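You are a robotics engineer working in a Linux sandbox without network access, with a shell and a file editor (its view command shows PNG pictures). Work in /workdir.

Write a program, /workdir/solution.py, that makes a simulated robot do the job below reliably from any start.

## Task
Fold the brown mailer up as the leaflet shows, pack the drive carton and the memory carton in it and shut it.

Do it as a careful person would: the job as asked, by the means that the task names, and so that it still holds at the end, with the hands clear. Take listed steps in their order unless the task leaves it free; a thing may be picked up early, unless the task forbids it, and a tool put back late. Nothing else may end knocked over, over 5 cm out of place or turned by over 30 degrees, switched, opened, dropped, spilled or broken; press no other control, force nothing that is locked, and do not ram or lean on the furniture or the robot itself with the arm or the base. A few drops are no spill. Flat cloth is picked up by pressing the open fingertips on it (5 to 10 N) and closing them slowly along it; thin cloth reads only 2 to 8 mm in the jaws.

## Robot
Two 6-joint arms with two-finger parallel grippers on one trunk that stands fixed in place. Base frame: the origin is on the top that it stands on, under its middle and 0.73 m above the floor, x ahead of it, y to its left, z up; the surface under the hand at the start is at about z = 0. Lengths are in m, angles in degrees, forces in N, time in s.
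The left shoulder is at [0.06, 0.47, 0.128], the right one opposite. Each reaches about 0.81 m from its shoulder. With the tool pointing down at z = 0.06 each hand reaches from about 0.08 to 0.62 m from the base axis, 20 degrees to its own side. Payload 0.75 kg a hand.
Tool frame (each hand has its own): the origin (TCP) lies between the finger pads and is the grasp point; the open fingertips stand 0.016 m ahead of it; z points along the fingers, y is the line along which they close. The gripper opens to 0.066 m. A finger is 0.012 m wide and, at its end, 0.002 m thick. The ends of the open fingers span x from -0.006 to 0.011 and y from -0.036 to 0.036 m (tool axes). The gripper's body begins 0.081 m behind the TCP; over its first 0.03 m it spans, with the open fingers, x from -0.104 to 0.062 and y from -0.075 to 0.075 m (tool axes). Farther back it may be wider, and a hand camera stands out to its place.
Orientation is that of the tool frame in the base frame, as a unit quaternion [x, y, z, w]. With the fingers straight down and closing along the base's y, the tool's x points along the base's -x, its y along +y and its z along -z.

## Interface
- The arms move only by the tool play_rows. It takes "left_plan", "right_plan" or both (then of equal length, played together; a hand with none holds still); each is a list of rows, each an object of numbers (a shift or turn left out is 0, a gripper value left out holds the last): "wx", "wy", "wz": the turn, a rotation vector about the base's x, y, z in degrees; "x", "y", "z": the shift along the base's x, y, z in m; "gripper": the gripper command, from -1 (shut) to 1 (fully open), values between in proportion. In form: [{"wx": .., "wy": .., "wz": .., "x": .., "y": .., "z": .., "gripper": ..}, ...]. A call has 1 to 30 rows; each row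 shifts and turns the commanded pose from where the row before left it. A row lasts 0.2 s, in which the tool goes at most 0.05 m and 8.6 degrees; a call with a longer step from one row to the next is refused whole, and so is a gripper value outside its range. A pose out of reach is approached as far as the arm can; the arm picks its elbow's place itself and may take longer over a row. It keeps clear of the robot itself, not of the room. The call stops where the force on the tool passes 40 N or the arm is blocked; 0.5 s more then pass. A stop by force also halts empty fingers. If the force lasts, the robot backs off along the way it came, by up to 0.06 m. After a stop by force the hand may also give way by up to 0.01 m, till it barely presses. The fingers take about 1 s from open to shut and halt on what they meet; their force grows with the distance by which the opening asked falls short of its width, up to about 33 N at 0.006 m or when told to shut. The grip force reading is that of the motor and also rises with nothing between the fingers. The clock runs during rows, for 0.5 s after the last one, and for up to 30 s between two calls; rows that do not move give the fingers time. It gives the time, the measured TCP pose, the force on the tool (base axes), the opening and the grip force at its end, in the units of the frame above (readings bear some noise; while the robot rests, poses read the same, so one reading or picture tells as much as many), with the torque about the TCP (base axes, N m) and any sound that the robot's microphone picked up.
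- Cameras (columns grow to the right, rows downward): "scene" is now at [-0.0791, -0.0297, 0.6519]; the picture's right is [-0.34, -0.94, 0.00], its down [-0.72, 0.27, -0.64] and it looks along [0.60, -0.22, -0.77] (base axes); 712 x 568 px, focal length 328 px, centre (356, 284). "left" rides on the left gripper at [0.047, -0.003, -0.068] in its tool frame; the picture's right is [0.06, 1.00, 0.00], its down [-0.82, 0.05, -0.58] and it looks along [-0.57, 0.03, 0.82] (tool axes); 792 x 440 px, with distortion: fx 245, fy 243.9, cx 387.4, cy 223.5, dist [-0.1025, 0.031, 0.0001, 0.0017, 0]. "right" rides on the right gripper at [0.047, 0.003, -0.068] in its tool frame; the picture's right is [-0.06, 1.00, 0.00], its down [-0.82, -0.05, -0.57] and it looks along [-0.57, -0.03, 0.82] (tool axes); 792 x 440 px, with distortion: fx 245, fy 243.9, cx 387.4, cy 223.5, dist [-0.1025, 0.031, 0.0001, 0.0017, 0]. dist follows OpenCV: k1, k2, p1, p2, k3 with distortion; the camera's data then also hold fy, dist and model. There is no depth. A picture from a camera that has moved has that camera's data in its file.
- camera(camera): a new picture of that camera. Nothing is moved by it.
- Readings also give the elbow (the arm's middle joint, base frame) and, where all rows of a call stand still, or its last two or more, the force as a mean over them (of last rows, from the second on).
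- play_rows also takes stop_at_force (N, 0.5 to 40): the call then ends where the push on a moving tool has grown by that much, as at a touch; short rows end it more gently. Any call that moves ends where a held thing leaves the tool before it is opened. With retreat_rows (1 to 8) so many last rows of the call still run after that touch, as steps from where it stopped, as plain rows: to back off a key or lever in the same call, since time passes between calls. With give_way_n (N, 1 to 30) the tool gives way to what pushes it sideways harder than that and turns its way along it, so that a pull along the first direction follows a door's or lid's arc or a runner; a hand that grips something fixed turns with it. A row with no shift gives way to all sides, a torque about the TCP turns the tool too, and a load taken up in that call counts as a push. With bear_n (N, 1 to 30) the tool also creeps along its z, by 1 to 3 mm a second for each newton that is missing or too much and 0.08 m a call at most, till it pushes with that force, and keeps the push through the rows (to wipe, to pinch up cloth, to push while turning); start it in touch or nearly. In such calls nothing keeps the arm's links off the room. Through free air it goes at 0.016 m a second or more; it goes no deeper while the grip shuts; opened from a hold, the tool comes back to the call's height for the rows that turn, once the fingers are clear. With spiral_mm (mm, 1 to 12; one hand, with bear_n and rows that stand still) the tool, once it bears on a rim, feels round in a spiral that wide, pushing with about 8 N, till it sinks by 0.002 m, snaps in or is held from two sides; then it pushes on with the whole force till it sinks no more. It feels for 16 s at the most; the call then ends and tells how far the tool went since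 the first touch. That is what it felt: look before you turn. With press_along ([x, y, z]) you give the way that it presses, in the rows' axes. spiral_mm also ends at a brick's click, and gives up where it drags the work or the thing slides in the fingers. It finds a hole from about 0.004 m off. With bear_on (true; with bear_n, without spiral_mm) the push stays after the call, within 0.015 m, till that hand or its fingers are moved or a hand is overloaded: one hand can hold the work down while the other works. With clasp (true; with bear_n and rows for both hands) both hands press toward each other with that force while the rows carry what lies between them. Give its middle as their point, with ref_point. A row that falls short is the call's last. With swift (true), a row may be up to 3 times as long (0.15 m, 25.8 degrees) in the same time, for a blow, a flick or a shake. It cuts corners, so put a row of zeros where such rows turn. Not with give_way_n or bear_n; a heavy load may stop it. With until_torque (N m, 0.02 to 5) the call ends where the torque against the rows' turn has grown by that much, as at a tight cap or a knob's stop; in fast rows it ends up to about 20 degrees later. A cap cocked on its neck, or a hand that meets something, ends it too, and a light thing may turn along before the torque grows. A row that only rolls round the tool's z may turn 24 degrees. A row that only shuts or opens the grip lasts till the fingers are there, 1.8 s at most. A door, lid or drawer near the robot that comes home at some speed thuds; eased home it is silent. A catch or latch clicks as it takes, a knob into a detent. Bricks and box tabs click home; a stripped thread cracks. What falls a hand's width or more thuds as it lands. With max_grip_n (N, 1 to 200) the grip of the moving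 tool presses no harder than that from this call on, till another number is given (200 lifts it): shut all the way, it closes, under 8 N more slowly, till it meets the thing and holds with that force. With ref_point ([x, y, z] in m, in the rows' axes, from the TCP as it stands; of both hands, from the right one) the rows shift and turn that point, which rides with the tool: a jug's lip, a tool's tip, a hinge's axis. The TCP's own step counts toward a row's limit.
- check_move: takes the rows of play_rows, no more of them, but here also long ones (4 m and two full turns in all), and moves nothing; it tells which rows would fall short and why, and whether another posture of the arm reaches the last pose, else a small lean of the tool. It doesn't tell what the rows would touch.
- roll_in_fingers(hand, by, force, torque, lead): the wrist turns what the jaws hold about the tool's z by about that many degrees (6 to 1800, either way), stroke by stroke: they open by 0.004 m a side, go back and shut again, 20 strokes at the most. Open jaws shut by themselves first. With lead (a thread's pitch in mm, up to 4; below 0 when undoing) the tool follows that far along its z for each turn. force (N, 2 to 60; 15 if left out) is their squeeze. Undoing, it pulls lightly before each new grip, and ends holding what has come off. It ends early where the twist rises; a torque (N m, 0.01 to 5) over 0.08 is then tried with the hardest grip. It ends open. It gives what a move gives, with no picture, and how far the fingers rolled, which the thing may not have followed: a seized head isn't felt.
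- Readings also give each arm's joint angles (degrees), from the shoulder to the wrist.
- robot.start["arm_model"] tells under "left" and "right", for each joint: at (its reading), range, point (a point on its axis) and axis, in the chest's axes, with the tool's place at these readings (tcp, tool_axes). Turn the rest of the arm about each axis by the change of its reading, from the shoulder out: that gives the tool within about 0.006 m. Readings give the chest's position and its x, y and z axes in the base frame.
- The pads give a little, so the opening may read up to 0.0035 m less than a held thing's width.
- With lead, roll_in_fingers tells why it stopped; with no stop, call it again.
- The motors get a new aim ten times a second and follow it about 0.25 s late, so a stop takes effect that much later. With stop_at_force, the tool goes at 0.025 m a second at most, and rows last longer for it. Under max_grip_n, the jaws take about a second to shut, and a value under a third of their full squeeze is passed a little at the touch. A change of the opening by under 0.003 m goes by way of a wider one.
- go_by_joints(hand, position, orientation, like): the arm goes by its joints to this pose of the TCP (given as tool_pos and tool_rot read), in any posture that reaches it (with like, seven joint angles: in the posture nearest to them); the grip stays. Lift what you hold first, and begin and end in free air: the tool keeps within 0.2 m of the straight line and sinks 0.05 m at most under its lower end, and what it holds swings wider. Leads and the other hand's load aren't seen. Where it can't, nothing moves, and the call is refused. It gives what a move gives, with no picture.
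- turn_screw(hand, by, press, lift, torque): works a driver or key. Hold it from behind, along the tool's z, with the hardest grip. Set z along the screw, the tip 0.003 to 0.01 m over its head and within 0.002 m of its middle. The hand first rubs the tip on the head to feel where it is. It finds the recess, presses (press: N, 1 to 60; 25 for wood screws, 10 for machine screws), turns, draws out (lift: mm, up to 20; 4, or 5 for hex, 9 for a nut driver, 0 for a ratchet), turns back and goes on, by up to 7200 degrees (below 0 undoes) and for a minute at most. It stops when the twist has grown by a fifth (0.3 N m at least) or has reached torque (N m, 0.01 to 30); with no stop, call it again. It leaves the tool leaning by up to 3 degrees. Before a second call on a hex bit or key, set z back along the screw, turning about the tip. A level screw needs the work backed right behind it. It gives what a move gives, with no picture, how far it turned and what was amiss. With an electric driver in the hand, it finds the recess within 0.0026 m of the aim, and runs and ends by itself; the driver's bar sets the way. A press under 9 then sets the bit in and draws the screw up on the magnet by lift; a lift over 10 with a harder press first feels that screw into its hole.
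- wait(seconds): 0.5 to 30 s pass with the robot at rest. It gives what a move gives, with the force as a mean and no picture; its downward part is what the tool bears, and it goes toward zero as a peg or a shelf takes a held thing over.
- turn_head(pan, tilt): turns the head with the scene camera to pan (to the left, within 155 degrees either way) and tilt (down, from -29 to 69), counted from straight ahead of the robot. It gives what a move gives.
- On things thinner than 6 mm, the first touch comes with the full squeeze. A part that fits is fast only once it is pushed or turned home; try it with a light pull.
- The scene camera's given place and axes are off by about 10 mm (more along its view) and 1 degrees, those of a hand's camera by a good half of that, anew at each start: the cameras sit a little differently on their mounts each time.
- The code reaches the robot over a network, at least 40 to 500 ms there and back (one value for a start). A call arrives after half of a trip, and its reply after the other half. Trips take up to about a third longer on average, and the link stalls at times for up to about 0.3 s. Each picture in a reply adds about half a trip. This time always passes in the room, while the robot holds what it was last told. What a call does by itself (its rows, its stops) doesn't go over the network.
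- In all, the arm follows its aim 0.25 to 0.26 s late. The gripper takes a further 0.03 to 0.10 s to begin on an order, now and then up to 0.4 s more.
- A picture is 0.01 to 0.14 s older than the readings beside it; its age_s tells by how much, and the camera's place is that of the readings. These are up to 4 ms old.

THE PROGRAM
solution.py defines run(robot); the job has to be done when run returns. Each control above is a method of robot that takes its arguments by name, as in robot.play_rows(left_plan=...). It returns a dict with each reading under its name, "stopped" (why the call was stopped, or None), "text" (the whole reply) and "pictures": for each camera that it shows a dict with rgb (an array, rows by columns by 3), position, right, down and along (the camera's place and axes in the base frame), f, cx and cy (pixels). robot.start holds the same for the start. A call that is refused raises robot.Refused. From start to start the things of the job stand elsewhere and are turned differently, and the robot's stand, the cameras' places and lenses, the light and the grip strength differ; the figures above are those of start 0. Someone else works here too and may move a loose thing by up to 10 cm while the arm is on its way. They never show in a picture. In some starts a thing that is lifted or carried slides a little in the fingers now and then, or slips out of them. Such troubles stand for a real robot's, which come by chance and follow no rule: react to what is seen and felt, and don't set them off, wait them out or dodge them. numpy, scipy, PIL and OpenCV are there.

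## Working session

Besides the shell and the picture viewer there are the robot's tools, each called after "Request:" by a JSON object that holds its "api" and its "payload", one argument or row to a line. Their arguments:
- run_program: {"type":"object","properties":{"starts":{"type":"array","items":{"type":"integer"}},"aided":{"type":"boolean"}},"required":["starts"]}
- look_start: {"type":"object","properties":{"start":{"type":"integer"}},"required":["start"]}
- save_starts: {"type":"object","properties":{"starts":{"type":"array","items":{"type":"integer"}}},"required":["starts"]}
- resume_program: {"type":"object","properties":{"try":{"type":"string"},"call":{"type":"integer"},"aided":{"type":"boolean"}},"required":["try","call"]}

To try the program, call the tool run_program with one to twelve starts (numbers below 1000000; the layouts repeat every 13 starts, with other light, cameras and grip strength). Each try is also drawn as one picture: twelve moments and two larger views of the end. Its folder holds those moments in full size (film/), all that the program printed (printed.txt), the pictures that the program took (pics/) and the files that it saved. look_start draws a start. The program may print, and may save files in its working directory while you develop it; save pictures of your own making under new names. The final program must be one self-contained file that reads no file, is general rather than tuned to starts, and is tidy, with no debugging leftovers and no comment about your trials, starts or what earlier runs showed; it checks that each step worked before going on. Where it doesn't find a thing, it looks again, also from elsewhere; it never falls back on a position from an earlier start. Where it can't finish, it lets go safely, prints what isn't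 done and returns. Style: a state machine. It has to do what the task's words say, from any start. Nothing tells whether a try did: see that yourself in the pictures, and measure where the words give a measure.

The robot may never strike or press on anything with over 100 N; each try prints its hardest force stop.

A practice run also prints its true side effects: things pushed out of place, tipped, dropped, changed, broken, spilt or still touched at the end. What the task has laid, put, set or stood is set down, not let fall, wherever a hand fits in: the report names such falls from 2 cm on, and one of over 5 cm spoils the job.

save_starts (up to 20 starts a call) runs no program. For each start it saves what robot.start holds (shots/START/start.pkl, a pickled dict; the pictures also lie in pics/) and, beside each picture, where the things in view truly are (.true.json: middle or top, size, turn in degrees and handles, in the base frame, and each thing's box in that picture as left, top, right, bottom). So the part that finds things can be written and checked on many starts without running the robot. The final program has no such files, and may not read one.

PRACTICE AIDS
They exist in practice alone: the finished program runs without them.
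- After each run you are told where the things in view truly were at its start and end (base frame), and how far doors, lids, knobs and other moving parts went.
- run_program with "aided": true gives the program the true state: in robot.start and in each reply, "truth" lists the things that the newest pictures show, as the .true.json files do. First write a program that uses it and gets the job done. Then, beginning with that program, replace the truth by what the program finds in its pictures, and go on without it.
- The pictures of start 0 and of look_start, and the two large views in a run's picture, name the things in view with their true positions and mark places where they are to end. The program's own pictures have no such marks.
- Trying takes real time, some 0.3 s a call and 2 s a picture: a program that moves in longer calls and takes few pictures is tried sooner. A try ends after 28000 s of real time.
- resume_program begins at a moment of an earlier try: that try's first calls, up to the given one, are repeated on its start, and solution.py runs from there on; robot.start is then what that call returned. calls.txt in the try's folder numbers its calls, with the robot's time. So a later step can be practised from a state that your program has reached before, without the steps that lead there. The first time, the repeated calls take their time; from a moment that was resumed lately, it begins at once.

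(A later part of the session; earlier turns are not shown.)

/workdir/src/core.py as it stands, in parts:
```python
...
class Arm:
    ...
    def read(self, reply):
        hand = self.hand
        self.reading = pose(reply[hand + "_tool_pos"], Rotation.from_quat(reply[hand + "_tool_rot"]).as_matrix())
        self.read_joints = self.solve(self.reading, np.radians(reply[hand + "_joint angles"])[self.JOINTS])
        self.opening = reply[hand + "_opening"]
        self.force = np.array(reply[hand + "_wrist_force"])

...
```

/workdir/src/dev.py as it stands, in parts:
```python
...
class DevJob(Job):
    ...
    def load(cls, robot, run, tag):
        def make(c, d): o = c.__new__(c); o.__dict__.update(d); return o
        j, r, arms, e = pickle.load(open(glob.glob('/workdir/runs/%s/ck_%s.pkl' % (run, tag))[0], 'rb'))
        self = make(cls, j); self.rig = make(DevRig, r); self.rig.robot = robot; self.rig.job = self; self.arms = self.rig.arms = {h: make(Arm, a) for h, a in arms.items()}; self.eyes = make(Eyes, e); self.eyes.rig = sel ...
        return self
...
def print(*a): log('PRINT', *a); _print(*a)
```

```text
truly, at the start (base frame, m): brown mailer middle [0.349, 0.031, 0.002], turned 109.0 degrees; drive carton middle [0.272, -0.437, 0.013], turned 27.0 degrees; brown mailer inside top [0.345, 0.029, 0.003], turned 109.0 degrees; memory carton middle [0.228, -0.347, 0.013], turned 27.0 degrees; brown mailer front wall middle [0.434, 0.06, 0.002], turned to 0.0 degrees (shut 90.0, open 0.0); brown mailer back wall middle [0.263, 0.002, 0.002], turned to -0.0 degrees (shut 90.0, open 0.0); brown mailer left outer wall middle [0.39, -0.092, 0.002], turned to -0.0 degrees (shut 90.0, open 0.0); brown mailer right outer wall middle [0.307, 0.154, 0.002], turned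 to -0.0 degrees (shut 90.0, open 0.0); brown mailer left front ear middle [0.472, -0.056, 0.002], turned to -0.0 degrees (shut 90.0, open 0.0); brown mailer right front ear middle [0.395, 0.174, 0.002], turned to -0.0 degrees (shut 90.0, open 0.0); brown mailer left back ear middle [0.303, -0.113, 0.002], turned to 0.0 degrees (shut 90.0, open 0.0); brown mailer right back ear middle [0.226, 0.117, 0.002], turned to 0.0 degrees (shut 90.0, open 0.0); order tray middle [0.25, -0.392, 0.006], turned 27.0 degrees; brown mailer left wall top middle [0.402, -0.126, 0.002], turned to 0.0 degrees (shut 90.0, open 0.0); brown mailer right wall top middle [0.296, 0.187, 0.002], turned to 0.0 degrees (shut 90.0, open 0.0); brown mailer lid middle [0.179, -0.027, 0.002], turned to -0.0 degrees (shut 90.0, open 0.0)
truly, at the end (base frame, m): brown mailer middle [0.24, -0.001, 0.002], turned 88.0 degrees; drive carton middle [0.236, 0.027, 0.013], turned -2.0 degrees; memory carton middle [0.231, -0.038, 0.013], turned -2.0 degrees; brown mailer left lid wing middle [0.237, -0.087, 0.088], turned to 91.7 degrees (shut 90.0, open 0.0); brown mailer right lid wing middle [0.242, 0.087, 0.086], turned to 88.6 degrees (shut 90.0, open 0.0); brown mailer left wall top middle [0.237, -0.096, 0.067], turned to 81.4 degrees (shut 90.0, open 0.0); brown mailer right wall top middle [0.243, 0.094, 0.065], turned to 80.3 degrees (shut 90.0, open 0.0); brown mailer left front ear middle [0.273, -0.097, 0.036], turned to 89.5 degrees (shut 90.0, open 0.0); brown mailer left inner wall middle [0.237, -0.092, 0.036], turned to 97.9 degrees (shut 90.0, open 0.0); brown mailer left outer wall middle [0.237, -0.1, 0.035], turned to 89.6 degrees (shut 90.0, open 0.0); brown mailer right front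 ear middle [0.279, 0.093, 0.034], turned to 89.5 degrees (shut 90.0, open 0.0); brown mailer right inner wall middle [0.242, 0.09, 0.035], turned to 98.9 degrees (shut 90.0, open 0.0); brown mailer right outer wall middle [0.243, 0.097, 0.033], turned to 89.6 degrees (shut 90.0, open 0.0); brown mailer left back ear middle [0.205, -0.095, 0.033], turned to 89.5 degrees (shut 90.0, open 0.0); brown mailer lid middle [0.224, 0.0, 0.104], turned to 47.7 degrees (shut 90.0, open 0.0); brown mailer right back ear middle [0.21, 0.095, 0.032], turned to 89.5 degrees (shut 90.0, open 0.0)
truly, parts that move: brown mailer front wall turns from 90 (shut) to 0 (open) degrees: 0 at the start, 0 to 89.3 on the way, 83.7 at the end; brown mailer back wall turns from 90 (shut) to 0 (open) degrees: -0 at the start, -0.1 to 124 on the way, 90.1 at the end; brown mailer left outer wall turns from 90 (shut) to 0 (open) degrees: -0 at the start, -2.4 to 90.4 on the way, 89.6 at the end; brown mailer right outer wall turns from 90 (shut) to 0 (open) degrees: -0 at the start, -6.2 to 90.4 on the way, 89.6 at the end; brown mailer left front ear turns from 90 (shut) to 0 (open) degrees: -0 at the start, -0 to 165.3 on the way, 89.5 at the end; brown mailer right front ear turns from 90 (shut) to 0 (open) degrees: -0 at the start, -0 to 148.7 on the way, 89.5 at the end; brown mailer left back ear turns from 90 (shut) to 0 (open) degrees: 0 at the start, 0 to 149.3 on the way, 89.5 at the end; brown mailer right back ear turns from 90 (shut) to 0 (open) degrees: 0 at the start, 0 to 163.7 on the way, 89.5 at the end
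stow: the drive carton has slipped out
stow: the memory carton has slipped out
Not done: tuck flap, lid

start 108: the program ran to its end; ended at 612 s after 340 calls; force stops 0; side effects: mailer right dust is still touched; mailer left dust is still touched; picture: runs/104_start108/film.png
truly, at the start (base frame, m): brown mailer middle [0.24, 0.087, 0.002], turned 93.0 degrees; drive carton middle [0.236, -0.3, 0.013], turned -154.0 degrees; brown mailer inside top [0.236, 0.087, 0.003], turned 93.0 degrees; memory carton middle [0.28, -0.39, 0.013], turned -154.0 degrees; brown mailer left front ear middle [0.336, -0.029, 0.002], turned to -0.0 degrees (shut 90.0, open 0.0); brown mailer left outer wall middle [0.247, -0.043, 0.002], turned to -0.0 degrees (shut 90.0, open 0.0); brown mailer left wall top middle [0.249, -0.077, 0.002], turned to 0.0 degrees (shut 90.0, open 0.0); brown mailer front wall middle [0.33, 0.092, 0.002], turned to 0.0 degrees (shut 90.0, open 0.0); brown mailer left inner wall middle [0.251, -0.112, 0.002], turned to 0.0 degrees (shut 90.0, open 0.0); brown mailer left back ear middle [0.158, -0.039, 0.002], turned to 0.0 degrees (shut 90.0, open 0.0); brown mailer back wall middle [0.149, 0.082, 0.002], turned to -0.0 degrees (shut 90.0, open 0.0); brown mailer right front ear middle [0.322, 0.213, 0.002], turned to -0.0 degrees (shut 90.0, open 0.0); brown mailer right outer wall middle [0.232, 0.217, 0.002], turned to -0.0 degrees (shut 90.0, open 0.0); brown mailer left lid wing middle [0.066, -0.033, 0.002], turned to 0.0 degrees (shut 90.0, open 0.0); brown mailer lid middle [0.061, 0.077, 0.002], turned to -0.0 degrees (shut 90.0, open 0.0); brown mailer right back ear middle [0.144, 0.203, 0.002], turned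 to 0.0 degrees (shut 90.0, open 0.0)
truly, at the end (base frame, m): brown mailer middle [0.228, 0.002, 0.002], turned 89.0 degrees; drive carton middle [0.225, 0.027, 0.012], turned 177.0 degrees; brown mailer inside top [0.224, 0.003, 0.003], turned 89.0 degrees; memory carton middle [0.226, -0.034, 0.012], turned -179.0 degrees; brown mailer right lid wing middle [0.23, 0.09, 0.086], turned to 89.6 degrees (shut 90.0, open 0.0); brown mailer left lid wing middle [0.227, -0.085, 0.086], turned to 89.2 degrees (shut 90.0, open 0.0); brown mailer right wall top middle [0.229, 0.098, 0.065], turned to 80.6 degrees (shut 90.0, open 0.0); brown mailer left wall top middle [0.226, -0.093, 0.065], turned to 83.3 degrees (shut 90.0, open 0.0); brown mailer right front ear middle [0.266, 0.097, 0.034], turned to 89.5 degrees (shut 90.0, open 0.0); brown mailer left front ear middle [0.262, -0.093, 0.034], turned to 89.5 degrees (shut 90.0, open 0.0); brown mailer right inner wall middle [0.229, 0.094, 0.035], turned to 98.6 degrees (shut 90.0, open 0.0); brown mailer right outer wall middle [0.229, 0.101, 0.033], turned to 89.6 degrees (shut 90.0, open 0.0); brown mailer left inner wall middle [0.226, -0.089, 0.034], turned to 96.0 degrees (shut 90.0, open 0.0); brown mailer left outer wall middle [0.226, -0.096, 0.033], turned to 89.6 degrees (shut 90.0, open 0.0); brown mailer right back ear middle [0.197, 0.098, 0.032], turned to 89.5 degrees (shut 90.0, open 0.0); brown mailer left back ear middle [0.194, -0.092, 0.032], turned to 89.5 degrees (shut 90.0, open 0.0)
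truly, parts that move: brown mailer left front ear turns from 90 (shut) to 0 (open) degrees: -0 at the start, -0 to 164.7 on the way, 89.5 at the end; brown mailer left outer wall turns from 90 (shut) to 0 (open) degrees: -0 at the start, -0.1 to 90.4 on the way, 89.6 at the end; brown mailer left wall top turns from 90 (shut) to 0 (open) degrees: 0 at the start, 0 to 98.6 on the way, 83.3 at the end; brown mailer front wall turns from 90 (shut) to 0 (open) degrees: 0 at the start, 0 to 89.2 on the way, 83.8 at the end; brown mailer left inner wall turns from 90 (shut) to 0 (open) degrees: 0 at the start, 0 to 110.3 on the way, 96 at the end; brown mailer left back ear turns from 90 (shut) to 0 (open) degrees: 0 at the start, 0 to 155.4 on the way, 89.5 at the end; brown mailer back wall turns from 90 (shut) to 0 (open) degrees: -0 at the start, -0.1 to 128.8 on the way, 90.1 at the end; brown mailer right front ear turns from 90 (shut) to 0 (open) degrees: -0 at the start, -0 to 161 on the way, 89.5 at the end
stow: the drive carton has slipped out
stow: the memory carton has slipped out
Not done: tuck flap, lid

start 109: the program ran to its end; ended at 679 s after 383 calls; force stops 5, the hardest at 56 N; side effects: mailer right dust is still touched; mailer left dust is still touched; picture: runs/104_start109/film.png
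truly, at the start (base frame, m): brown mailer middle [0.293, 0.042, 0.002], turned 109.0 degrees; drive carton middle [0.312, -0.38, 0.013], turned 166.0 degrees; brown mailer inside top [0.289, 0.041, 0.003], turned 109.0 degrees; memory carton middle [0.288, -0.477, 0.013], turned 166.0 degrees; brown mailer left outer wall middle [0.334, -0.081, 0.002], turned to -0.0 degrees (shut 90.0, open 0.0); brown mailer back wall middle [0.207, 0.013, 0.002], turned to -0.0 degrees (shut 90.0, open 0.0); brown mailer left back ear middle [0.247, -0.101, 0.002], turned to 0.0 degrees (shut 90.0, open 0.0); brown mailer left wall top middle [0.345, -0.114, 0.002], turned to 0.0 degrees (shut 90.0, open 0.0); brown mailer front wall middle [0.378, 0.071, 0.002], turned to 0.0 degrees (shut 90.0, open 0.0); brown mailer left front ear middle [0.416, -0.044, 0.002], turned to -0.0 degrees (shut 90.0, open 0.0); brown mailer left inner wall middle [0.356, -0.146, 0.002], turned to 0.0 degrees (shut 90.0, open 0.0); brown mailer lid middle [0.122, -0.015, 0.002], turned to -0.0 degrees (shut 90.0, open 0.0); brown mailer left lid wing middle [0.157, -0.12, 0.002], turned to 0.0 degrees (shut 90.0, open 0.0); brown mailer right outer wall middle [0.251, 0.166, 0.002], turned to -0.0 degrees (shut 90.0, open 0.0); brown mailer right back ear middle [0.169, 0.129, 0.002], turned to 0.0 degrees (shut 90.0, open 0.0); brown mailer right front ear middle [0.338, 0.186, 0.002], turned to -0.0 degrees (shut 90.0, open 0.0)
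truly, at the end (base frame, m): brown mailer middle [0.219, 0.002, 0.002], turned 90.0 degrees; drive carton middle [0.215, 0.029, 0.013], turned 180.0 degrees; brown mailer inside top [0.215, 0.002, 0.004], turned 90.0 degrees; memory carton middle [0.213, -0.035, 0.012], turned 179.0 degrees; brown mailer right lid wing middle [0.221, 0.089, 0.087], turned to 90.5 degrees (shut 90.0, open 0.0); brown mailer left lid wing middle [0.221, -0.085, 0.087], turned to 89.6 degrees (shut 90.0, open 0.0); brown mailer left wall top middle [0.219, -0.093, 0.066], turned to 80.6 degrees (shut 90.0, open 0.0); brown mailer right wall top middle [0.22, 0.097, 0.066], turned to 79.1 degrees (shut 90.0, open 0.0); brown mailer left front ear middle [0.255, -0.093, 0.035], turned to 89.5 degrees (shut 90.0, open 0.0); brown mailer right front ear middle [0.256, 0.097, 0.035], turned to 89.5 degrees (shut 90.0, open 0.0); brown mailer left inner wall middle [0.219, -0.09, 0.035], turned to 98.7 degrees (shut 90.0, open 0.0); brown mailer right inner wall middle [0.22, 0.093, 0.035], turned to 100.1 degrees (shut 90.0, open 0.0); brown mailer left outer wall middle [0.219, -0.097, 0.034], turned to 89.6 degrees (shut 90.0, open 0.0); brown mailer right outer wall middle [0.22, 0.1, 0.034], turned to 89.7 degrees (shut 90.0, open 0.0); brown mailer left back ear middle [0.187, -0.093, 0.032], turned to 89.5 degrees (shut 90.0, open 0.0); brown mailer right back ear middle [0.188, 0.097, 0.032], turned to 89.5 degrees (shut 90.0, open 0.0)
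truly, parts that move: brown mailer left outer wall turns from 90 (shut) to 0 (open) degrees: -0 at the start, -0.2 to 90.4 on the way, 89.6 at the end; brown mailer back wall turns from 90 (shut) to 0 (open) degrees: -0 at the start, -0.1 to 129 on the way, 90 at the end; brown mailer left back ear turns from 90 (shut) to 0 (open) degrees: 0 at the start, 0 to 149.5 on the way, 89.5 at the end; brown mailer left wall top turns from 90 (shut) to 0 (open) degrees: 0 at the start, 0 to 98.6 on the way, 80.6 at the end; brown mailer front wall turns from 90 (shut) to 0 (open) degrees: 0 at the start, 0 to 88.7 on the way, 83.6 at the end; brown mailer left front ear turns from 90 (shut) to 0 (open) degrees: -0 at the start, -0 to 165.1 on the way, 89.5 at the end; brown mailer left inner wall turns from 90 (shut) to 0 (open) degrees: 0 at the start, 0 to 110.7 on the way, 98.7 at the end; brown mailer lid turns from 90 (shut) to 0 (open) degrees: -0 at the start, -3.5 to 13.6 on the way, -3.5 at the end
stow: the drive carton has slipped out
stow: the memory carton has slipped out
fetch: a hand does not get where it should: stopped in row 2 (right hand): the force on the tool passed its limit at 42 N
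stow: the mailer has been moved
Not done: tuck flap, lid

start 110: the program ran to its end; ended at 608 s after 343 calls; force stops 0; side effects: mailer right dust is still touched; mailer left dust is still touched; picture: runs/104_start110/film.png
truly, at the start (base frame, m): brown mailer middle [0.252, 0.035, 0.002], turned 128.0 degrees; drive carton middle [0.238, -0.41, 0.013], turned 0.0 degrees; brown mailer inside top [0.249, 0.033, 0.003], turned 128.0 degrees; memory carton middle [0.238, -0.31, 0.013], turned 0.0 degrees; order tray middle [0.238, -0.36, 0.006], turned 0.0 degrees; brown mailer left lid wing middle [0.18, -0.163, 0.002], turned to 0.0 degrees (shut 90.0, open 0.0); brown mailer left back ear middle [0.258, -0.115, 0.002], turned to 0.0 degrees (shut 90.0, open 0.0); brown mailer left inner wall middle [0.376, -0.121, 0.002], turned to 0.0 degrees (shut 90.0, open 0.0); brown mailer left wall top middle [0.355, -0.094, 0.002], turned to 0.0 degrees (shut 90.0, open 0.0); brown mailer left outer wall middle [0.333, -0.067, 0.002], turned to -0.0 degrees (shut 90.0, open 0.0); brown mailer right front ear middle [0.247, 0.185, 0.002], turned to -0.0 degrees (shut 90.0, open 0.0); brown mailer lid middle [0.112, -0.077, 0.002], turned to -0.0 degrees (shut 90.0, open 0.0); brown mailer tuck flap middle [0.045, -0.13, 0.002], turned to -0.0 degrees (shut 90.0, open 0.0); brown mailer back wall middle [0.181, -0.021, 0.002], turned to -0.0 degrees (shut 90.0, open 0.0)
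truly, at the end (base frame, m): brown mailer middle [0.228, -0.003, 0.003], turned 91.0 degrees; drive carton middle [0.223, 0.026, 0.013], turned 0.0 degrees; memory carton middle [0.225, -0.038, 0.013], turned 1.0 degrees; brown mailer right lid wing middle [0.229, 0.085, 0.085], turned to 90.2 degrees (shut 90.0, open 0.0); brown mailer left lid wing middle [0.231, -0.088, 0.087], turned to 92.2 degrees (shut 90.0, open 0.0); brown mailer left wall top middle [0.229, -0.097, 0.067], turned to 82.3 degrees (shut 90.0, open 0.0); brown mailer right wall top middle [0.227, 0.093, 0.065], turned to 80.3 degrees (shut 90.0, open 0.0); brown mailer left front ear middle [0.266, -0.097, 0.036], turned to 89.5 degrees (shut 90.0, open 0.0); brown mailer right front ear middle [0.263, 0.093, 0.034], turned to 89.5 degrees (shut 90.0, open 0.0); brown mailer left inner wall middle [0.229, -0.094, 0.036], turned to 97.0 degrees (shut 90.0, open 0.0); brown mailer left outer wall middle [0.229, -0.101, 0.035], turned to 89.6 degrees (shut 90.0, open 0.0); brown mailer right inner wall middle [0.227, 0.089, 0.035], turned to 99.0 degrees (shut 90.0, open 0.0); brown mailer right outer wall middle [0.227, 0.096, 0.033], turned to 89.6 degrees (shut 90.0, open 0.0); brown mailer left back ear middle [0.197, -0.098, 0.033], turned to 89.5 degrees (shut 90.0, open 0.0); brown mailer right back ear middle [0.195, 0.092, 0.031], turned to 89.5 degrees (shut 90.0, open 0.0); brown mailer lid middle [0.214, -0.002, 0.103], turned to 47.7 degrees (shut 90.0, open 0.0)
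truly, parts that move: brown mailer left lid wing turns from 90 (shut) to 0 (open) degrees: 0 at the start, -0.7 to 96.4 on the way, 92.2 at the end; brown mailer left back ear turns from 90 (shut) to 0 (open) degrees: 0 at the start, 0 to 146.5 on the way, 89.5 at the end; brown mailer left inner wall turns from 90 (shut) to 0 (open) degrees: 0 at the start, -0.1 to 111.2 on the way, 97 at the end; brown mailer left wall top turns from 90 (shut) to 0 (open) degrees: 0 at the start, 0 to 98.9 on the way, 82.3 at the end; brown mailer left outer wall turns from 90 (shut) to 0 (open) degrees: -0 at the start, -3.4 to 90.4 on the way, 89.6 at the end; brown mailer right front ear turns from 90 (shut) to 0 (open) degrees: -0 at the start, -0 to 157.1 on the way, 89.5 at the end; brown mailer lid turns from 90 (shut) to 0 (open) degrees: -0 at the start, -3.3 to 47.7 on the way, 47.7 at the end; brown mailer tuck flap turns from 90 (shut) to 0 (open) degrees: -0 at the start, -0 to 0.3 on the way, 0.3 at the end
stow: the drive carton has slipped out
stow: the memory carton has slipped out
Not done: tuck flap, lid

start 111: the program ran to its end; ended at 796 s after 387 calls; force stops 0; side effects: memory carton was let fall 3 cm into its place; picture: runs/104_start111/film.png
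truly, at the start (base frame, m): brown mailer middle [0.337, 0.013, 0.002], turned 102.0 degrees; drive carton middle [0.237, -0.361, 0.013], turned -138.0 degrees; brown mailer inside top [0.333, 0.012, 0.003], turned 102.0 degrees; memory carton middle [0.305, -0.435, 0.013], turned -138.0 degrees; brown mailer back wall middle [0.248, -0.005, 0.002], turned to -0.0 degrees (shut 90.0, open 0.0); brown mailer left back ear middle [0.274, -0.124, 0.002], turned to 0.0 degrees (shut 90.0, open 0.0); brown mailer right back ear middle [0.225, 0.114, 0.002], turned to 0.0 degrees (shut 90.0, open 0.0); brown mailer front wall middle [0.425, 0.031, 0.002], turned to 0.0 degrees (shut 90.0, open 0.0); brown mailer lid middle [0.161, -0.023, 0.002], turned to -0.0 degrees (shut 90.0, open 0.0); brown mailer left outer wall middle [0.363, -0.114, 0.002], turned to -0.0 degrees (shut 90.0, open 0.0); brown mailer right outer wall middle [0.311, 0.14, 0.002], turned to -0.0 degrees (shut 90.0, open 0.0); brown mailer left wall top middle [0.37, -0.149, 0.002], turned to 0.0 degrees (shut 90.0, open 0.0); brown mailer right wall top middle [0.304, 0.174, 0.002], turned to 0.0 degrees (shut 90.0, open 0.0); brown mailer left lid wing middle [0.182, -0.131, 0.002], turned to 0.0 degrees (shut 90.0, open 0.0); brown mailer right lid wing middle [0.138, 0.085, 0.002], turned to 0.0 degrees (shut 90.0, open 0.0); brown mailer left front ear middle [0.448, -0.088, 0.002], turned to -0.0 degrees (shut 90.0, open 0.0)
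truly, at the end (base frame, m): brown mailer middle [0.243, -0.003, 0.002], turned 81.0 degrees; drive carton middle [0.242, 0.026, 0.012], turned 171.0 degrees; memory carton middle [0.258, -0.079, 0.075], turned 179.0 degrees; brown mailer right lid wing middle [0.203, 0.115, 0.123], turned to 0.3 degrees (shut 90.0, open 0.0); order tray middle [0.271, -0.398, 0.006], turned -138.0 degrees; brown mailer left lid wing middle [0.168, -0.103, 0.123], turned to 0.5 degrees (shut 90.0, open 0.0); brown mailer right wall top middle [0.258, 0.091, 0.065], turned to 79.5 degrees (shut 90.0, open 0.0); brown mailer left wall top middle [0.228, -0.097, 0.065], turned to 79.4 degrees (shut 90.0, open 0.0); brown mailer left front ear middle [0.264, -0.102, 0.035], turned to 89.6 degrees (shut 90.0, open 0.0); brown mailer right outer wall middle [0.258, 0.095, 0.033], turned to 89.6 degrees (shut 90.0, open 0.0); brown mailer left outer wall middle [0.228, -0.1, 0.033], turned to 89.6 degrees (shut 90.0, open 0.0); brown mailer right front ear middle [0.294, 0.086, 0.035], turned to 89.5 degrees (shut 90.0, open 0.0); brown mailer right inner wall middle [0.257, 0.088, 0.035], turned to 99.7 degrees (shut 90.0, open 0.0); brown mailer left inner wall middle [0.229, -0.093, 0.035], turned to 99.8 degrees (shut 90.0, open 0.0); brown mailer right back ear middle [0.226, 0.096, 0.032], turned to 89.5 degrees (shut 90.0, open 0.0); brown mailer left back ear middle [0.196, -0.092, 0.032], turned to 89.5 degrees (shut 90.0, open 0.0)
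truly, parts that move: brown mailer back wall turns from 90 (shut) to 0 (open) degrees: -0 at the start, -0 to 125.3 on the way, 90.2 at the end; brown mailer left back ear turns from 90 (shut) to 0 (open) degrees: 0 at the start, 0 to 147.3 on the way, 89.5 at the end; brown mailer right back ear turns from 90 (shut) to 0 (open) degrees: 0 at the start, 0 to 167.3 on the way, 89.5 at the end; brown mailer front wall turns from 90 (shut) to 0 (open) degrees: 0 at the start, 0 to 90.4 on the way, 83.4 at the end; brown mailer lid turns from 90 (shut) to 0 (open) degrees: -0 at the start, -0.1 to 7.6 on the way, 0.1 at the end; brown mailer left outer wall turns from 90 (shut) to 0 (open) degrees: -0 at the start, -0.2 to 90.4 on the way, 89.6 at the end; brown mailer right outer wall turns from 90 (shut) to 0 (open) degrees: -0 at the start, -5.6 to 90.8 on the way, 89.6 at the end; brown mailer left wall top turns from 90 (shut) to 0 (open) degrees: 0 at the start, 0 to 98.9 on the way, 79.4 at the end
stow: the drive carton has slipped out
stow: the memory carton has slipped out
fetch: the memory carton has been moved
fetch: the memory carton has been moved
fetch: the memory carton has been moved
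fetch: the memory carton has been moved
fetch: the memory carton has been moved
Not done: memory carton, lid wings, tuck flap, lid
```

```bash
cd /workdir; cp dev/final_103.py solution.py
grep -n "" runs/104_start102/log.txt | awk '/== lay_back/{n++} n>=2' | cut -d: -f2- | sed 's/  */ /g; s/\[ /[/g' | cut -c1-210 | head -100
```

```text
167 == lay_back clock 406
168 mv lay_back+11 R[-14 -96 23] e[1 -2 -1] r[-1 1 -1] F[2 1 -9] o8.1/33
169 mv lay_back+12 R[16 -102 52] e[0 -5 4] r[0 0 -1] F[2 3 4] o8.1/34
170 mv lay_back+13 R[-23 -97 14] e[8 -4 1] r[-1 0 -1] F[7 5 0] o8.1/33
171 look lay_back+14 fit 1.21 (400 -2 y0.0 t87 l-0 r-0) err [0 1 0] [0 0 0]
171 == raise_side clock 415
174 mv raise_side+9 L[36 200 -26] e[1 0 -1] F[-4 -5 -8] o0.2
175 mv raise_side+11 L[44 105 88] e[7 -2 2] F[-1 11 8] o0.2
176 mv raise_side+13 L[34 175 69] e[-1 0 -1] F[-3 -9 -11] o0.2
177 look raise_side+14 fit 1.23 (398 -1 y1.6 t88 l-1 r-0) err [-1 1 0] [0 0 0] l.fe=78/87 l.S=42/42
177 == roll_inner clock 428
179 mv roll_inner+6 L[-5 193 42] e[-1 1 0] F[-8 -10 -4] o49.1
180 mv roll_inner+10 L[-3 120 68] e[1 -1 1] F[7 11 3] o48.8
181 mv roll_inner+12 R[-11 -96 15] e[7 -4 0] r[0 0 0] F[7 1 -1] o8.2/33
182 mv roll_inner+12 R[-11 -95 13] e[14 -3 -1] r[0 -1 0] F[16 0 1] o8.2/33
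183 look roll_inner+12 fit 1.17 (401 -2 y0.8 t90 l-1 r-0) err [-1 0 1] [0 0 0] l.fe=90/90 l.be=90/90 l.S=90/89
184 mv roll_inner+13 L[-4 77 64] e[1 0 5] F[9 24 4] o51.7
185 look roll_inner+14 fit 1.17 (402 -1 y0.4 t91 l-1 r-0) err [-1 2 2] [0 -1 0] l.fe=95/90 l.be=108/90 l.top=65/63 l.in=10/15
186 mv roll_inner+15 L[-9 76 41] e[2 -5 11] F[10 25 10] o38.5
187 look roll_inner+16 fit 1.22 (412 -10 y-2.5 t90 l-1 r0) err [-1 1 2] [0 0 0] l.be=112/90 l.top=82/74 l.in=22/34
188 !! roll_inner+17 stopped in row 6 (left hand): the held thing left the tool [] [0.8 -8.5 0.1] [0.8 -3.8 -1.2]
192 mv roll_inner+17 L[-18 89 11] e[0 1 -1] F[4 7 1] o23.8
193 mv roll_inner+18 L[-22 95 31] e[-4 1 -1] F[-10 -4 -5] o11.5/8
194 look roll_inner+19 fit 1.14 (411 -7 y-0.8 t90 l-1 r-0) err [-1 0 1] [-1 0 0] l.fe=90/90 l.be=92/90 l.top=69/78 l.in=107/100 r.top=74/80 r.in=106/100
195 mv seat_tabs+3 L[-22 97 29] e[-4 3 0] F[-10 -3 -3] o8.2/33
196 mv seat_tabs+4 L[-22 97 29] e[-4 3 0] F[-10 1 -1] o9.1/12
197 mv seat_tabs+6 L[-21 99 33] e[0 -2 3] F[3 29 6] o14.4
198 mv seat_tabs+8 L[-22 92 32] e[-1 -4 4] F[-7 -8 -1] o21.4
198 == leave_wall clock 481
199 mv leave_wall+2 L[-21 89 33] e[1 -8 4] F[-8 -9 -2] o55.4
200 look leave_wall+3 fit 1.21 (404 1 y0.2 t90 l-1 r-0) err [-1 -1 0] [-1 0 0]
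201 mv leave_wall+4 L[16 95 92] e[1 0 2] F[-10 2 -2] o55.4
202 mv leave_wall+5 L[72 225 57] e[12 -5 -3] F[-4 7 9] o55.4
203 look leave_wall+6 fit 1.12 (398 10 y2.0 t90 l-2 r-0) err [-2 1 1] [0 0 0] F=83/72 l.fe=82/90 l.S=53/53 l.top=45/40 l.in=?/100
PRINT leave_wall: the left wall springs open
203 == recover clock 492
204 mv withdraw+7 L[147 240 61] e[12 -4 -1] F[-8 -3 -1] o55.4
205 mv withdraw+8 L[132 279 44] e[0 0 -2] F[-8 7 8] o55.4
206 look recover+14 fit 1.07 (398 9 y1.7 t90 l-2 r-0) err [-2 -1 1] [-1 0 0] F=83/73
206 == lay_back clock 499
207 mv lay_back+11 R[3 -99 18] e[2 2 2] r[0 0 0] F[-9 5 -1] o8.5/33
208 mv lay_back+12 R[-11 -106 17] e[0 2 2] r[0 0 0] F[-10 -1 2] o8.5/33
209 mv lay_back+13 R[-23 -102 15] e[5 -1 1] r[0 0 -1] F[7 4 1] o8.5/32
210 look lay_back+14 fit 1.10 (399 -10 y-1.1 t85 l-1 r-0) err [-1 0 1] [0 0 0] F=83/73 B=87/87 l.in=64/50
210 == roll_inner clock 508
213 mv roll_inner+6 L[-4 190 42] e[0 -2 0] F[5 8 7] o48.6
214 mv roll_inner+10 L[-5 119 69] e[-1 -2 0] F[7 9 3] o48.6
215 mv roll_inner+12 R[-10 -93 18] e[6 0 2] r[0 0 0] F[7 4 0] o8.5/32
216 mv roll_inner+12 R[-12 -93 15] e[10 0 1] r[0 -1 -1] F[12 2 2] o8.5/33
217 mv roll_inner+12 R[-12 -92 14] e[13 1 1] r[1 -1 -1] F[16 -3 3] o8.5/33
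218 look roll_inner+12 fit 1.06 (398 -7 y-0.5 t91 l-1 r-0) err [-1 -1 1] [-1 -1 0] B=90/90
219 mv roll_inner+13 L[-9 80 57] e[-4 3 -2] F[5 13 1] o49.9
220 look roll_inner+14 fit 1.11 (397 -4 y0.0 t90 l-1 r-0) err [-1 2 1] [0 0 0] l.fe=90/90 l.S=90/90 l.top=45/61 l.in=64/14
221 mv roll_inner+15 L[-16 84 30] e[-4 3 0] F[6 13 5] o35.5
222 look roll_inner+16 fit 1.17 (399 -5 y-1.0 t90 l-1 r0) err [-1 1 1] [0 0 0] l.S=87/91 l.top=58/78 l.in=82/38
223 mv roll_inner+17 L[-19 89 12] e[-1 1 0] F[5 13 4] o26.1
224 mv roll_inner+18 L[-22 98 34] e[-4 4 2] F[-8 -13 -4] o11.4/3
225 look roll_inner+19 fit 1.21 (394 -0 y1.3 t90 l-1 r0) err [-2 0 0] [-1 0 0] l.S=90/90 l.top=70/78 l.in=110/100
226 mv seat_tabs+3 L[-21 96 25] e[-3 3 2] F[-1 -13 -2] o8.7/33
227 mv seat_tabs+4 L[-21 96 25] e[-3 3 2] F[-2 -13 -3] o8.8/11
228 mv seat_tabs+6 L[-20 99 31] e[1 -3 4] F[4 10 3] o14.3
229 mv seat_tabs+8 L[-26 101 25] e[-5 4 0] F[-8 -13 0] o20.2
229 == leave_wall clock 559
230 mv leave_wall+2 L[-26 101 25] e[-4 5 0] F[-9 -8 -1] o55.2
231 look leave_wall+3 fit 1.23 (392 2 y1.7 t89 l-1 r0) err [-1 0 0] [-1 1 0] l.in=108/100
232 mv leave_wall+4 L[18 92 88] e[3 -3 -2] F[-10 1 -1] o55.2
233 mv leave_wall+5 L[65 229 63] e[5 -1 3] F[-7 3 3] o55.2
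234 look leave_wall+6 fit 1.20 (393 1 y1.4 t90 l-1 r-0) err [-2 0 0] [0 0 0] F=83/75 l.S=90/90 l.top=72/79 l.in=?/59
234 == set_down clock 570
235 mv set_down+2 R[-42 -92 104] e[8 4 0] r[-1 0 -1] F[2 -14 13] o8.3/33
236 mv set_down+3 R[-11 -98 17] e[0 3 7] r[0 0 -1] F[-9 -14 0] o54.5
237 mv set_down+4 R[30 -97 75] e[-1 -1 -9] r[-1 0 0] F[-3 -2 -9] o54.5
238 mv set_down+5 R[60 -198 156] e[0 2 6] r[0 1 0] F[8 14 4] o54.5
239 look set_down+7 fit 1.27 (265 -6 y-10.0 t0 l0 r0) err [0 -1 0] [0 0 0]
239 == press_tabs clock 585
243 mv press_tabs+6 L[28 94 72] e[0 1 -4] F[7 -6 -3] o0.1
244 look press_tabs+6 fit 1.17 (264 -10 y-11.0 t0 l0 r0) err [1 -1 0] [0 0 0] B=83/83 l.fe=81/90 l.S=52/90 l.top=46/79 l.in=66/59
246 mv press_tabs+6 L[27 93 74] e[-1 0 -2] F[3 -2 7] o0.1
247 mv press_tabs+8 L[26 86 69] e[-2 -7 19] F[-2 -2 24] o0.1
248 mv press_tabs+9 L[61 190 136] e[1 0 -4] F[18 -10 1] o0.1
249 mv press_tabs+6 R[27 -93 76] e[-1 0 0] F[2 3 7] o0.1
250 look press_tabs+6 fit 1.18 (265 -10 y-11.0 t0 l0 r0) err [0 -1 0] [0 0 0]
251 !! press_tabs+8 ['heard: click, click']
251 mv press_tabs+8 R[27 -89 68] e[-1 4 18] F[5 1 36] o0.1
252 mv press_tabs+9 R[62 -190 138] e[2 0 -2] F[10 15 0] o0.1
254 mv press_tabs+6 L[18 93 76] e[0 0 0] F[-14 12 -2] o0.1
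255 look press_tabs+6 fit 1.18 (266 -8 y-11.1 t0 l0 r0) err [1 -1 0] [0 0 0] r.top=79/80
256 mv press_tabs+8 L[18 85 69] e[0 -8 19] F[9 -10 27] o0.1
257 mv press_tabs+9 L[62 190 139] e[2 0 -1] F[-1 -1 -9] o0.1
259 mv press_tabs+6 R[18 -93 75] e[0 0 -1] F[2 3 5] o0.1
260 look press_tabs+6 fit 1.19 (266 -8 y-11.0 t0 l0 r0) err [1 0 0] [0 0 0] r.in=100/100
261 mv press_tabs+8 R[17 -91 68] e[-1 2 18] F[6 0 33] o0.1
262 mv press_tabs+9 R[59 -191 138] e[-1 -1 -2] F[10 14 1] o0.1
PRINT press_tabs: the tabs of a side wall do not click
262 == recover clock 636
263 mv withdraw+7 L[82 201 213] e[3 -1 2] F[-20 9 -10] o0.1
264 mv withdraw+8 L[-40 293 189] e[-3 2 -1] F[11 -5 6] o0.1
265 mv withdraw+7 R[75 -201 205] e[1 3 -1] F[-1 0 -11] o0.1
266 mv withdraw+8 R[70 -269 192] e[-1 -1 2] F[10 10 6] o0.1
267 look recover+25 fit 1.20 (266 -6 y-11.0 t0 l0 r0) err [0 -1 0] [0 0 0]
```

```bash
cd /workdir; for s in 103 104 105 106 107 108 109 110 111; do echo "-- $s"; grep "DROP\|lies\|PRINT\|!! \(fetch\|stow\)" runs/104_start$s/log.txt | sed 's/  */ /g; s/\[ /[/g' | cut -c1-130 | uniq | head -18; done; grep -h "share fetch" runs/104_start*/log.txt | awk '{print $3,$4}' | sort | uniq -c
```

```text
-- 103
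213 DROP stow+5 3 12
217 lies dri [58 -271 18 81 5]
217 lies mem [-39 -333 13 -77 0]
PRINT stow: the drive carton has slipped out
273 DROP stow+7 4 8
277 lies dri [1 27 12 -2 0]
277 lies mem [31 -85 75 8 5]
PRINT stow: the memory carton has slipped out
PRINT fetch: the memory carton is not found
PRINT Not done: memory carton, lid wings, tuck flap, lid
-- 104
222 DROP fetch+29 2 4
226 lies dri [31 -288 13 62 0]
226 lies mem [116 -340 13 62 0]
PRINT stow: the drive carton has slipped out
279 DROP fetch+29 2 4
283 lies dri [-11 26 12 -1 0]
283 lies mem [138 -340 13 61 0]
PRINT stow: the memory carton has slipped out
PRINT Not done: tuck flap, lid
-- 105
212 DROP stow+5 3 6
216 lies dri [27 -219 21 39 0]
216 lies mem [103 -350 13 53 0]
PRINT stow: the drive carton has slipped out
268 DROP fetch+29 1 4
272 lies dri [-6 27 12 0 0]
272 lies mem [116 -356 13 53 0]
PRINT stow: the memory carton has slipped out
PRINT Not done: tuck flap, lid
-- 106
222 DROP stow+5 10 14
226 lies dri [56 -228 9 47 0]
226 lies mem [31 -440 13 -67 0]
PRINT stow: the drive carton has slipped out
275 DROP stow+5 5 14
279 lies dri [-3 25 12 -1 0]
279 lies mem [38 -346 20 84 14]
PRINT stow: the memory carton has slipped out
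PRINT Not done: tuck flap, lid
-- 107
212 DROP stow+5 0 13
216 lies dri [89 -427 13 36 0]
216 lies mem [25 -347 13 36 0]
PRINT stow: the drive carton has slipped out
265 DROP fetch+29 1 4
269 lies dri [4 32 12 0 0]
269 lies mem [34 -350 13 36 0]
PRINT stow: the memory carton has slipped out
PRINT Not done: tuck flap, lid
-- 108
216 DROP stow+5 2 6
220 lies dri [38 -238 21 34 0]
220 lies mem [89 -376 13 37 0]
PRINT stow: the drive carton has slipped out
279 DROP stow+5 2 11
283 lies dri [-6 26 12 -1 0]
283 lies mem [92 -338 13 31 0]
PRINT stow: the memory carton has slipped out
PRINT Not done: tuck flap, lid
-- 109
209 DROP stow+5 8 10
213 lies dri [41 -195 9 18 0]
213 lies mem [102 -461 13 -5 0]
PRINT stow: the drive carton has slipped out
266 DROP stow+7 1 8
270 lies dri [-13 29 12 0 0]
270 lies mem [19 -137 9 22 0]
PRINT stow: the memory carton has slipped out
294 !! fetch+21 stopped in row 2 (right hand): the force on the tool passed its limit at 56 N [] [-1.6 1.9 -2.5] [-1.7 -5.8 -1.6]
295 !! fetch+21 stopped in row 2 (right hand): the force on the tool passed its limit at 47 N [] [-1.3 -2. -0.3] [0.9 -1.2 1.1]
297 !! fetch+21 stopped in row 1 (right hand): the force on the tool passed its limit at 50 N [] [-2.3 0.5 -2.4] [1. 0.2 -0.2]
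298 !! fetch+21 stopped in row 2 (right hand): the force on the tool passed its limit at 48 N [] [-2.1 1. -0.5] [1.4 0. 2.1]
299 !! fetch+21 stopped in row 2 (right hand): the force on the tool passed its limit at 42 N [] [-1.7 1.3 -1.9] [1.4 1.1 0.5]
PRINT fetch: a hand does not get where it should: stopped in row 2 (right hand): the force on the tool passed its limit at 42 N
PRINT stow: the mailer has been moved
PRINT Not done: tuck flap, lid
-- 110
226 DROP fetch+29 1 4
230 lies dri [45 -408 13 10 0]
230 lies mem [30 -307 13 10 0]
PRINT stow: the drive carton has slipped out
284 DROP stow+7 0 8
288 lies dri [-11 29 12 1 0]
288 lies mem [29 -152 9 29 0]
PRINT stow: the memory carton has slipped out
PRINT Not done: tuck flap, lid
-- 111
220 DROP stow+7 5 16
224 lies dri [43 -163 9 1 180]
224 lies mem [115 -419 13 51 0]
PRINT stow: the drive carton has slipped out
279 DROP stow+7 5 8
283 lies dri [-6 25 12 -1 180]
283 lies mem [24 -77 75 7 4]
PRINT stow: the memory carton has slipped out
PRINT fetch: the memory carton has been moved
PRINT Not done: memory carton, lid wings, tuck flap, lid
      1 fetch+23 0.995
     34 fetch+23 1.000
```

```bash
cd /workdir; cat > dev/rs.py <<'E'
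#!/usr/bin/env python3
"""per roll: true angles at the looks, where the clicks came"""
import sys,glob,re,pickle,numpy as np
sys.path.insert(0,'/workdir')
for d in sorted(sum((glob.glob('/workdir/runs/%s*'%p) for p in sys.argv[1:]),[])):
    try: L=open(d+'/log.txt').read().split('\n')
    except: continue
    out=[]; side=-1
    for l in L:
        if '== hand_over' in l: nxt=1
        if '== fold_ears' in l and out: side=1
        m=re.match(r'(\d+) look (roll_inner\+(14|16|19)|leave_wall\+6|hand_over\+\d+)',l)
        if '== roll_inner' in l: out.append('| '+'rl'[side>0])
        if m:
            T=pickle.load(open(d+'/look_%03d.pkl'%int(m[1]),'rb'))['true']; g=lambda k: '%.0f'%T[k] if k in T else '?'
            if m[2]=='roll_inner+14': out.append('F%s be%s'%(g('front'),g(('back ear',side))))
            if m[2].startswith('roll'): out.append('%s/%s'%(g(('top',side)),g(('inner',side))))
            elif m[2] in('leave_wall+6','hand_over+9'): out.append('=>%s'%g(('top',side)))
        m=re.match(r'\d+ !! (\w+)\+\d+ .*heard: (.*)\'',l)
        if m and 'click' in m[2]: out.append('*'*m[2].count('click')+m[1][:4])
        m=re.match(r'\d+ mv seat_tabs\+6 .*F\[\s*(\S+)\s+(\S+)\s+(\S+)\] o([\d.]+)',l)
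        if m: out.append('(Fy%s o%s)'%(m[2],m[4]))
    print(d.split('/')[-1].replace('_start','/'),*out)
E
python3 dev/rs.py 100_ 101_ 102_ 104_
```

```text
100/55 | r F87 be90 76/9 99/28 70/110 **seat (Fy-6 o20.1) =>83 | l F? be95 73/10 87/26 70/108 **seat (Fy4 o15.4) =>80
100/58 | r F88 be90 76/10 100/26 71/109 **seat (Fy8 o21.5) =>82 | l F? be92 75/10 88/28 76/104 **seat (Fy5 o17.5) =>80
100/59 | r F87 be90 82/10 98/39 75/105 **seat (Fy-10 o20.7) =>83 | l F? be93 77/10 88/34 74/106 **seat (Fy5 o17.6) =>81
100/64 | r F86 be90 78/10 99/32 72/108 **seat (Fy-4 o21.0) =>81 | l F? be101 73/11 86/37 69/109 **seat (Fy10 o13.8) =>78
100/65 | r F89 be90 78/10 98/42 72/108 **seat (Fy6 o21.3) =>81 | l F? be90 73/11 88/34 71/109 (Fy6 o13.4) =>78 **pres
100/66 | r F88 be90 75/10 99/29 71/109 **seat (Fy-12 o20.1) =>82 | l F? be94 72/10 88/34 69/109 (Fy6 o16.7) =>80 **pres
100/68 | r F88 be90 77/10 98/28 69/109 **seat (Fy-5 o19.8) =>80 | l F? be90 78/10 90/36 70/109 **seat (Fy10 o18.4) =>80
100/69 | r F87 be90 80/9 99/35 70/110 **seat (Fy-5 o20.0) =>82 | l F? be90 74/10 89/31 70/108 **seat (Fy15 o16.6) =>80
100/70 | r F86 be90 77/10 97/34 70/110 **seat (Fy-7 o19.3) =>82 | l F84 be90 67/10 88/19 75/104 **seat (Fy16 o16.5) =>80
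100/71 | r F87 be90 79/10 99/28 69/109 (Fy-13 o20.1) =>68 | l F? be100 77/11 82/45 72/107 (Fy9 o13.6) =>74 **pres **pres
101/72 | r F88 be90 82/10 99/38 72/108 (Fy-2 o21.6) **seat =>80 | l F? be90 74/10 88/33 70/108 **seat (Fy14 o14.0) =>79
101/73 | r F87 be90 76/10 99/34 69/111 (Fy2 o21.4) **hand =>81 | l F? be91 73/10 88/38 75/104 **seat (Fy13 o18.2) =>80
101/74 | r F86 be90 78/10 99/32 72/108 **seat (Fy-7 o21.1) =>81 | l F? be90 75/10 88/34 70/110 **seat (Fy7 o12.0) =>80
101/75 | r F88 be90 82/10 99/32 69/111 **seat (Fy0 o19.9) =>83 | l F? be90 75/10 88/35 70/107 (Fy6 o12.7) =>78 **pres
101/76 | r F86 be90 71/10 99/27 70/110 **seat (Fy-9 o20.6) =>79 | l F83 be92 70/11 85/22 71/101 **seat (Fy29 o15.8) =>79
101/77 | r F87 be90 82/10 99/41 69/111 (Fy-3 o22.8) =>77 **rais | l F? be90 75/10 88/34 70/106 **seat (Fy11 o15.4) =>79
101/78 | r F86 be90 81/9 99/41 72/108 **seat (Fy-10 o20.7) =>83 | l F? be92 76/10 89/37 70/108 **seat (Fy10 o17.1) =>80
101/79 | r F87 be90 74/10 98/30 76/104 **seat (Fy-10 o17.9) =>83 | l F84 be90 74/9 88/34 69/110 **seat (Fy7 o14.9) =>80
101/80 | r F86 be90 78/9 98/29 73/107 **seat (Fy-14 o18.8) =>83 | l F84 be91 75/10 88/33 71/109 **seat (Fy4 o18.5) =>80
101/81 | r F87 be90 75/10 100/26 70/108 **seat (Fy-10 o19.7) =>83 | l F? be90 74/10 89/32 77/103 **seat (Fy5 o18.5) =>80
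102/82 | r F85 be90 69/10 98/30 70/110 (Fy4 o20.7) **hand =>81 | l F? be94 65/11 86/19 69/109 (Fy14 o15.1) =>76 **pres
102/83 | r F86 be90 76/10 98/28 71/109 **seat (Fy2 o18.7) =>81 | l F? be90 80/10 88/48 69/110 **seat (Fy6 o18.8) =>80
102/84 | r F87 be90 80/9 99/27 70/109 **seat (Fy-13 o19.3) =>82 | l F? be95 76/10 89/37 73/107 **seat (Fy2 o16.9) =>80
102/85 | r F88 be90 80/10 99/30 70/110 **seat (Fy-6 o21.2) =>82 | l F? be90 74/10 88/30 70/107 **seat (Fy14 o15.9) =>80
102/86 | r F86 be90 76/10 99/31 73/107 **seat (Fy-11 o18.7) =>84 | l F? be90 74/10 88/29 73/107 (Fy5 o11.5) =>78 **pres
102/87 | r F86 be90 76/10 99/33 70/110 **seat (Fy-6 o20.1) =>82 | l F? be90 75/11 88/39 70/108 **seat (Fy2 o15.1) =>80
102/88 | r F86 be90 76/10 99/30 70/110 **seat (Fy-6 o20.1) =>81 | l F? be93 78/10 88/36 70/108 **seat (Fy5 o16.2) =>79
102/89 | r F86 be90 75/10 98/27 70/110 **seat (Fy-9 o20.6) =>82 | l F84 be91 70/11 89/20 70/107 **seat (Fy13 o16.0) =>80
102/90 | r F86 be90 82/9 98/39 70/108 **seat (Fy-5 o20.2) =>82 | l F? be92 74/10 88/44 80/100 **seat (Fy9 o13.9) =>80
102/91 | r F86 be90 77/10 99/30 71/109 **seat (Fy-2 o20.1) =>81 | l F? be90 76/10 89/35 70/108 **seat (Fy9 o15.9) =>80
104/102 | r F86 be90 72/10 99/32 70/110 (Fy-11 o20.1) =>68 | l F? be108 65/10 82/22 69/107 (Fy29 o14.4) =>45 | l F? be90 45/64 58/82 70/110 (Fy10 o14.3) =>72 **pres
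104/103 | r F86 be90 78/10 98/32 70/110 **seat (Fy-5 o23.0) =>82 | l F84 be93 75/11 89/37 70/108 **seat (Fy9 o14.9) =>80
104/104 | r F85 be90 76/10 98/28 **roll 81/99 =>81 | l F? be90 76/10 88/36 74/106 (Fy7 o14.2) =>77 **pres
104/105 | r F87 be90 70/10 99/24 70/110 **seat (Fy-6 o20.7) =>81 | l F? be92 72/10 88/31 69/109 **seat (Fy12 o16.5) =>79
104/106 | r F88 be90 78/10 99/39 71/109 **seat (Fy-8 o21.0) =>82 | l F? be90 66/11 88/28 69/110 **seat (Fy-3 o17.0) =>80
104/107 | r F86 be90 73/11 99/29 72/108 **seat (Fy-5 o20.4) =>80 | l F84 be90 75/10 88/34 70/108 **seat (Fy10 o19.4) =>80
104/108 | r F86 be90 79/10 99/30 69/110 **seat (Fy-9 o20.4) =>83 | l F? be90 72/9 89/35 77/103 **seat (Fy15 o16.3) =>81
104/109 | r F85 be90 76/10 97/30 70/110 (Fy-8 o20.0) **seat =>82 | l F? be90 76/10 88/36 70/109 **seat (Fy5 o14.9) =>79
104/110 | r F87 be90 76/10 98/31 70/110 **seat (Fy-12 o19.8) =>83 | l F? be90 75/11 89/32 70/108 **seat (Fy5 o17.1) =>80
104/111 | r F88 be90 83/9 99/36 70/110 **seat (Fy-3 o20.6) =>81 | l F? be101 72/11 86/28 73/107 **seat (Fy3 o15.0) =>80
```

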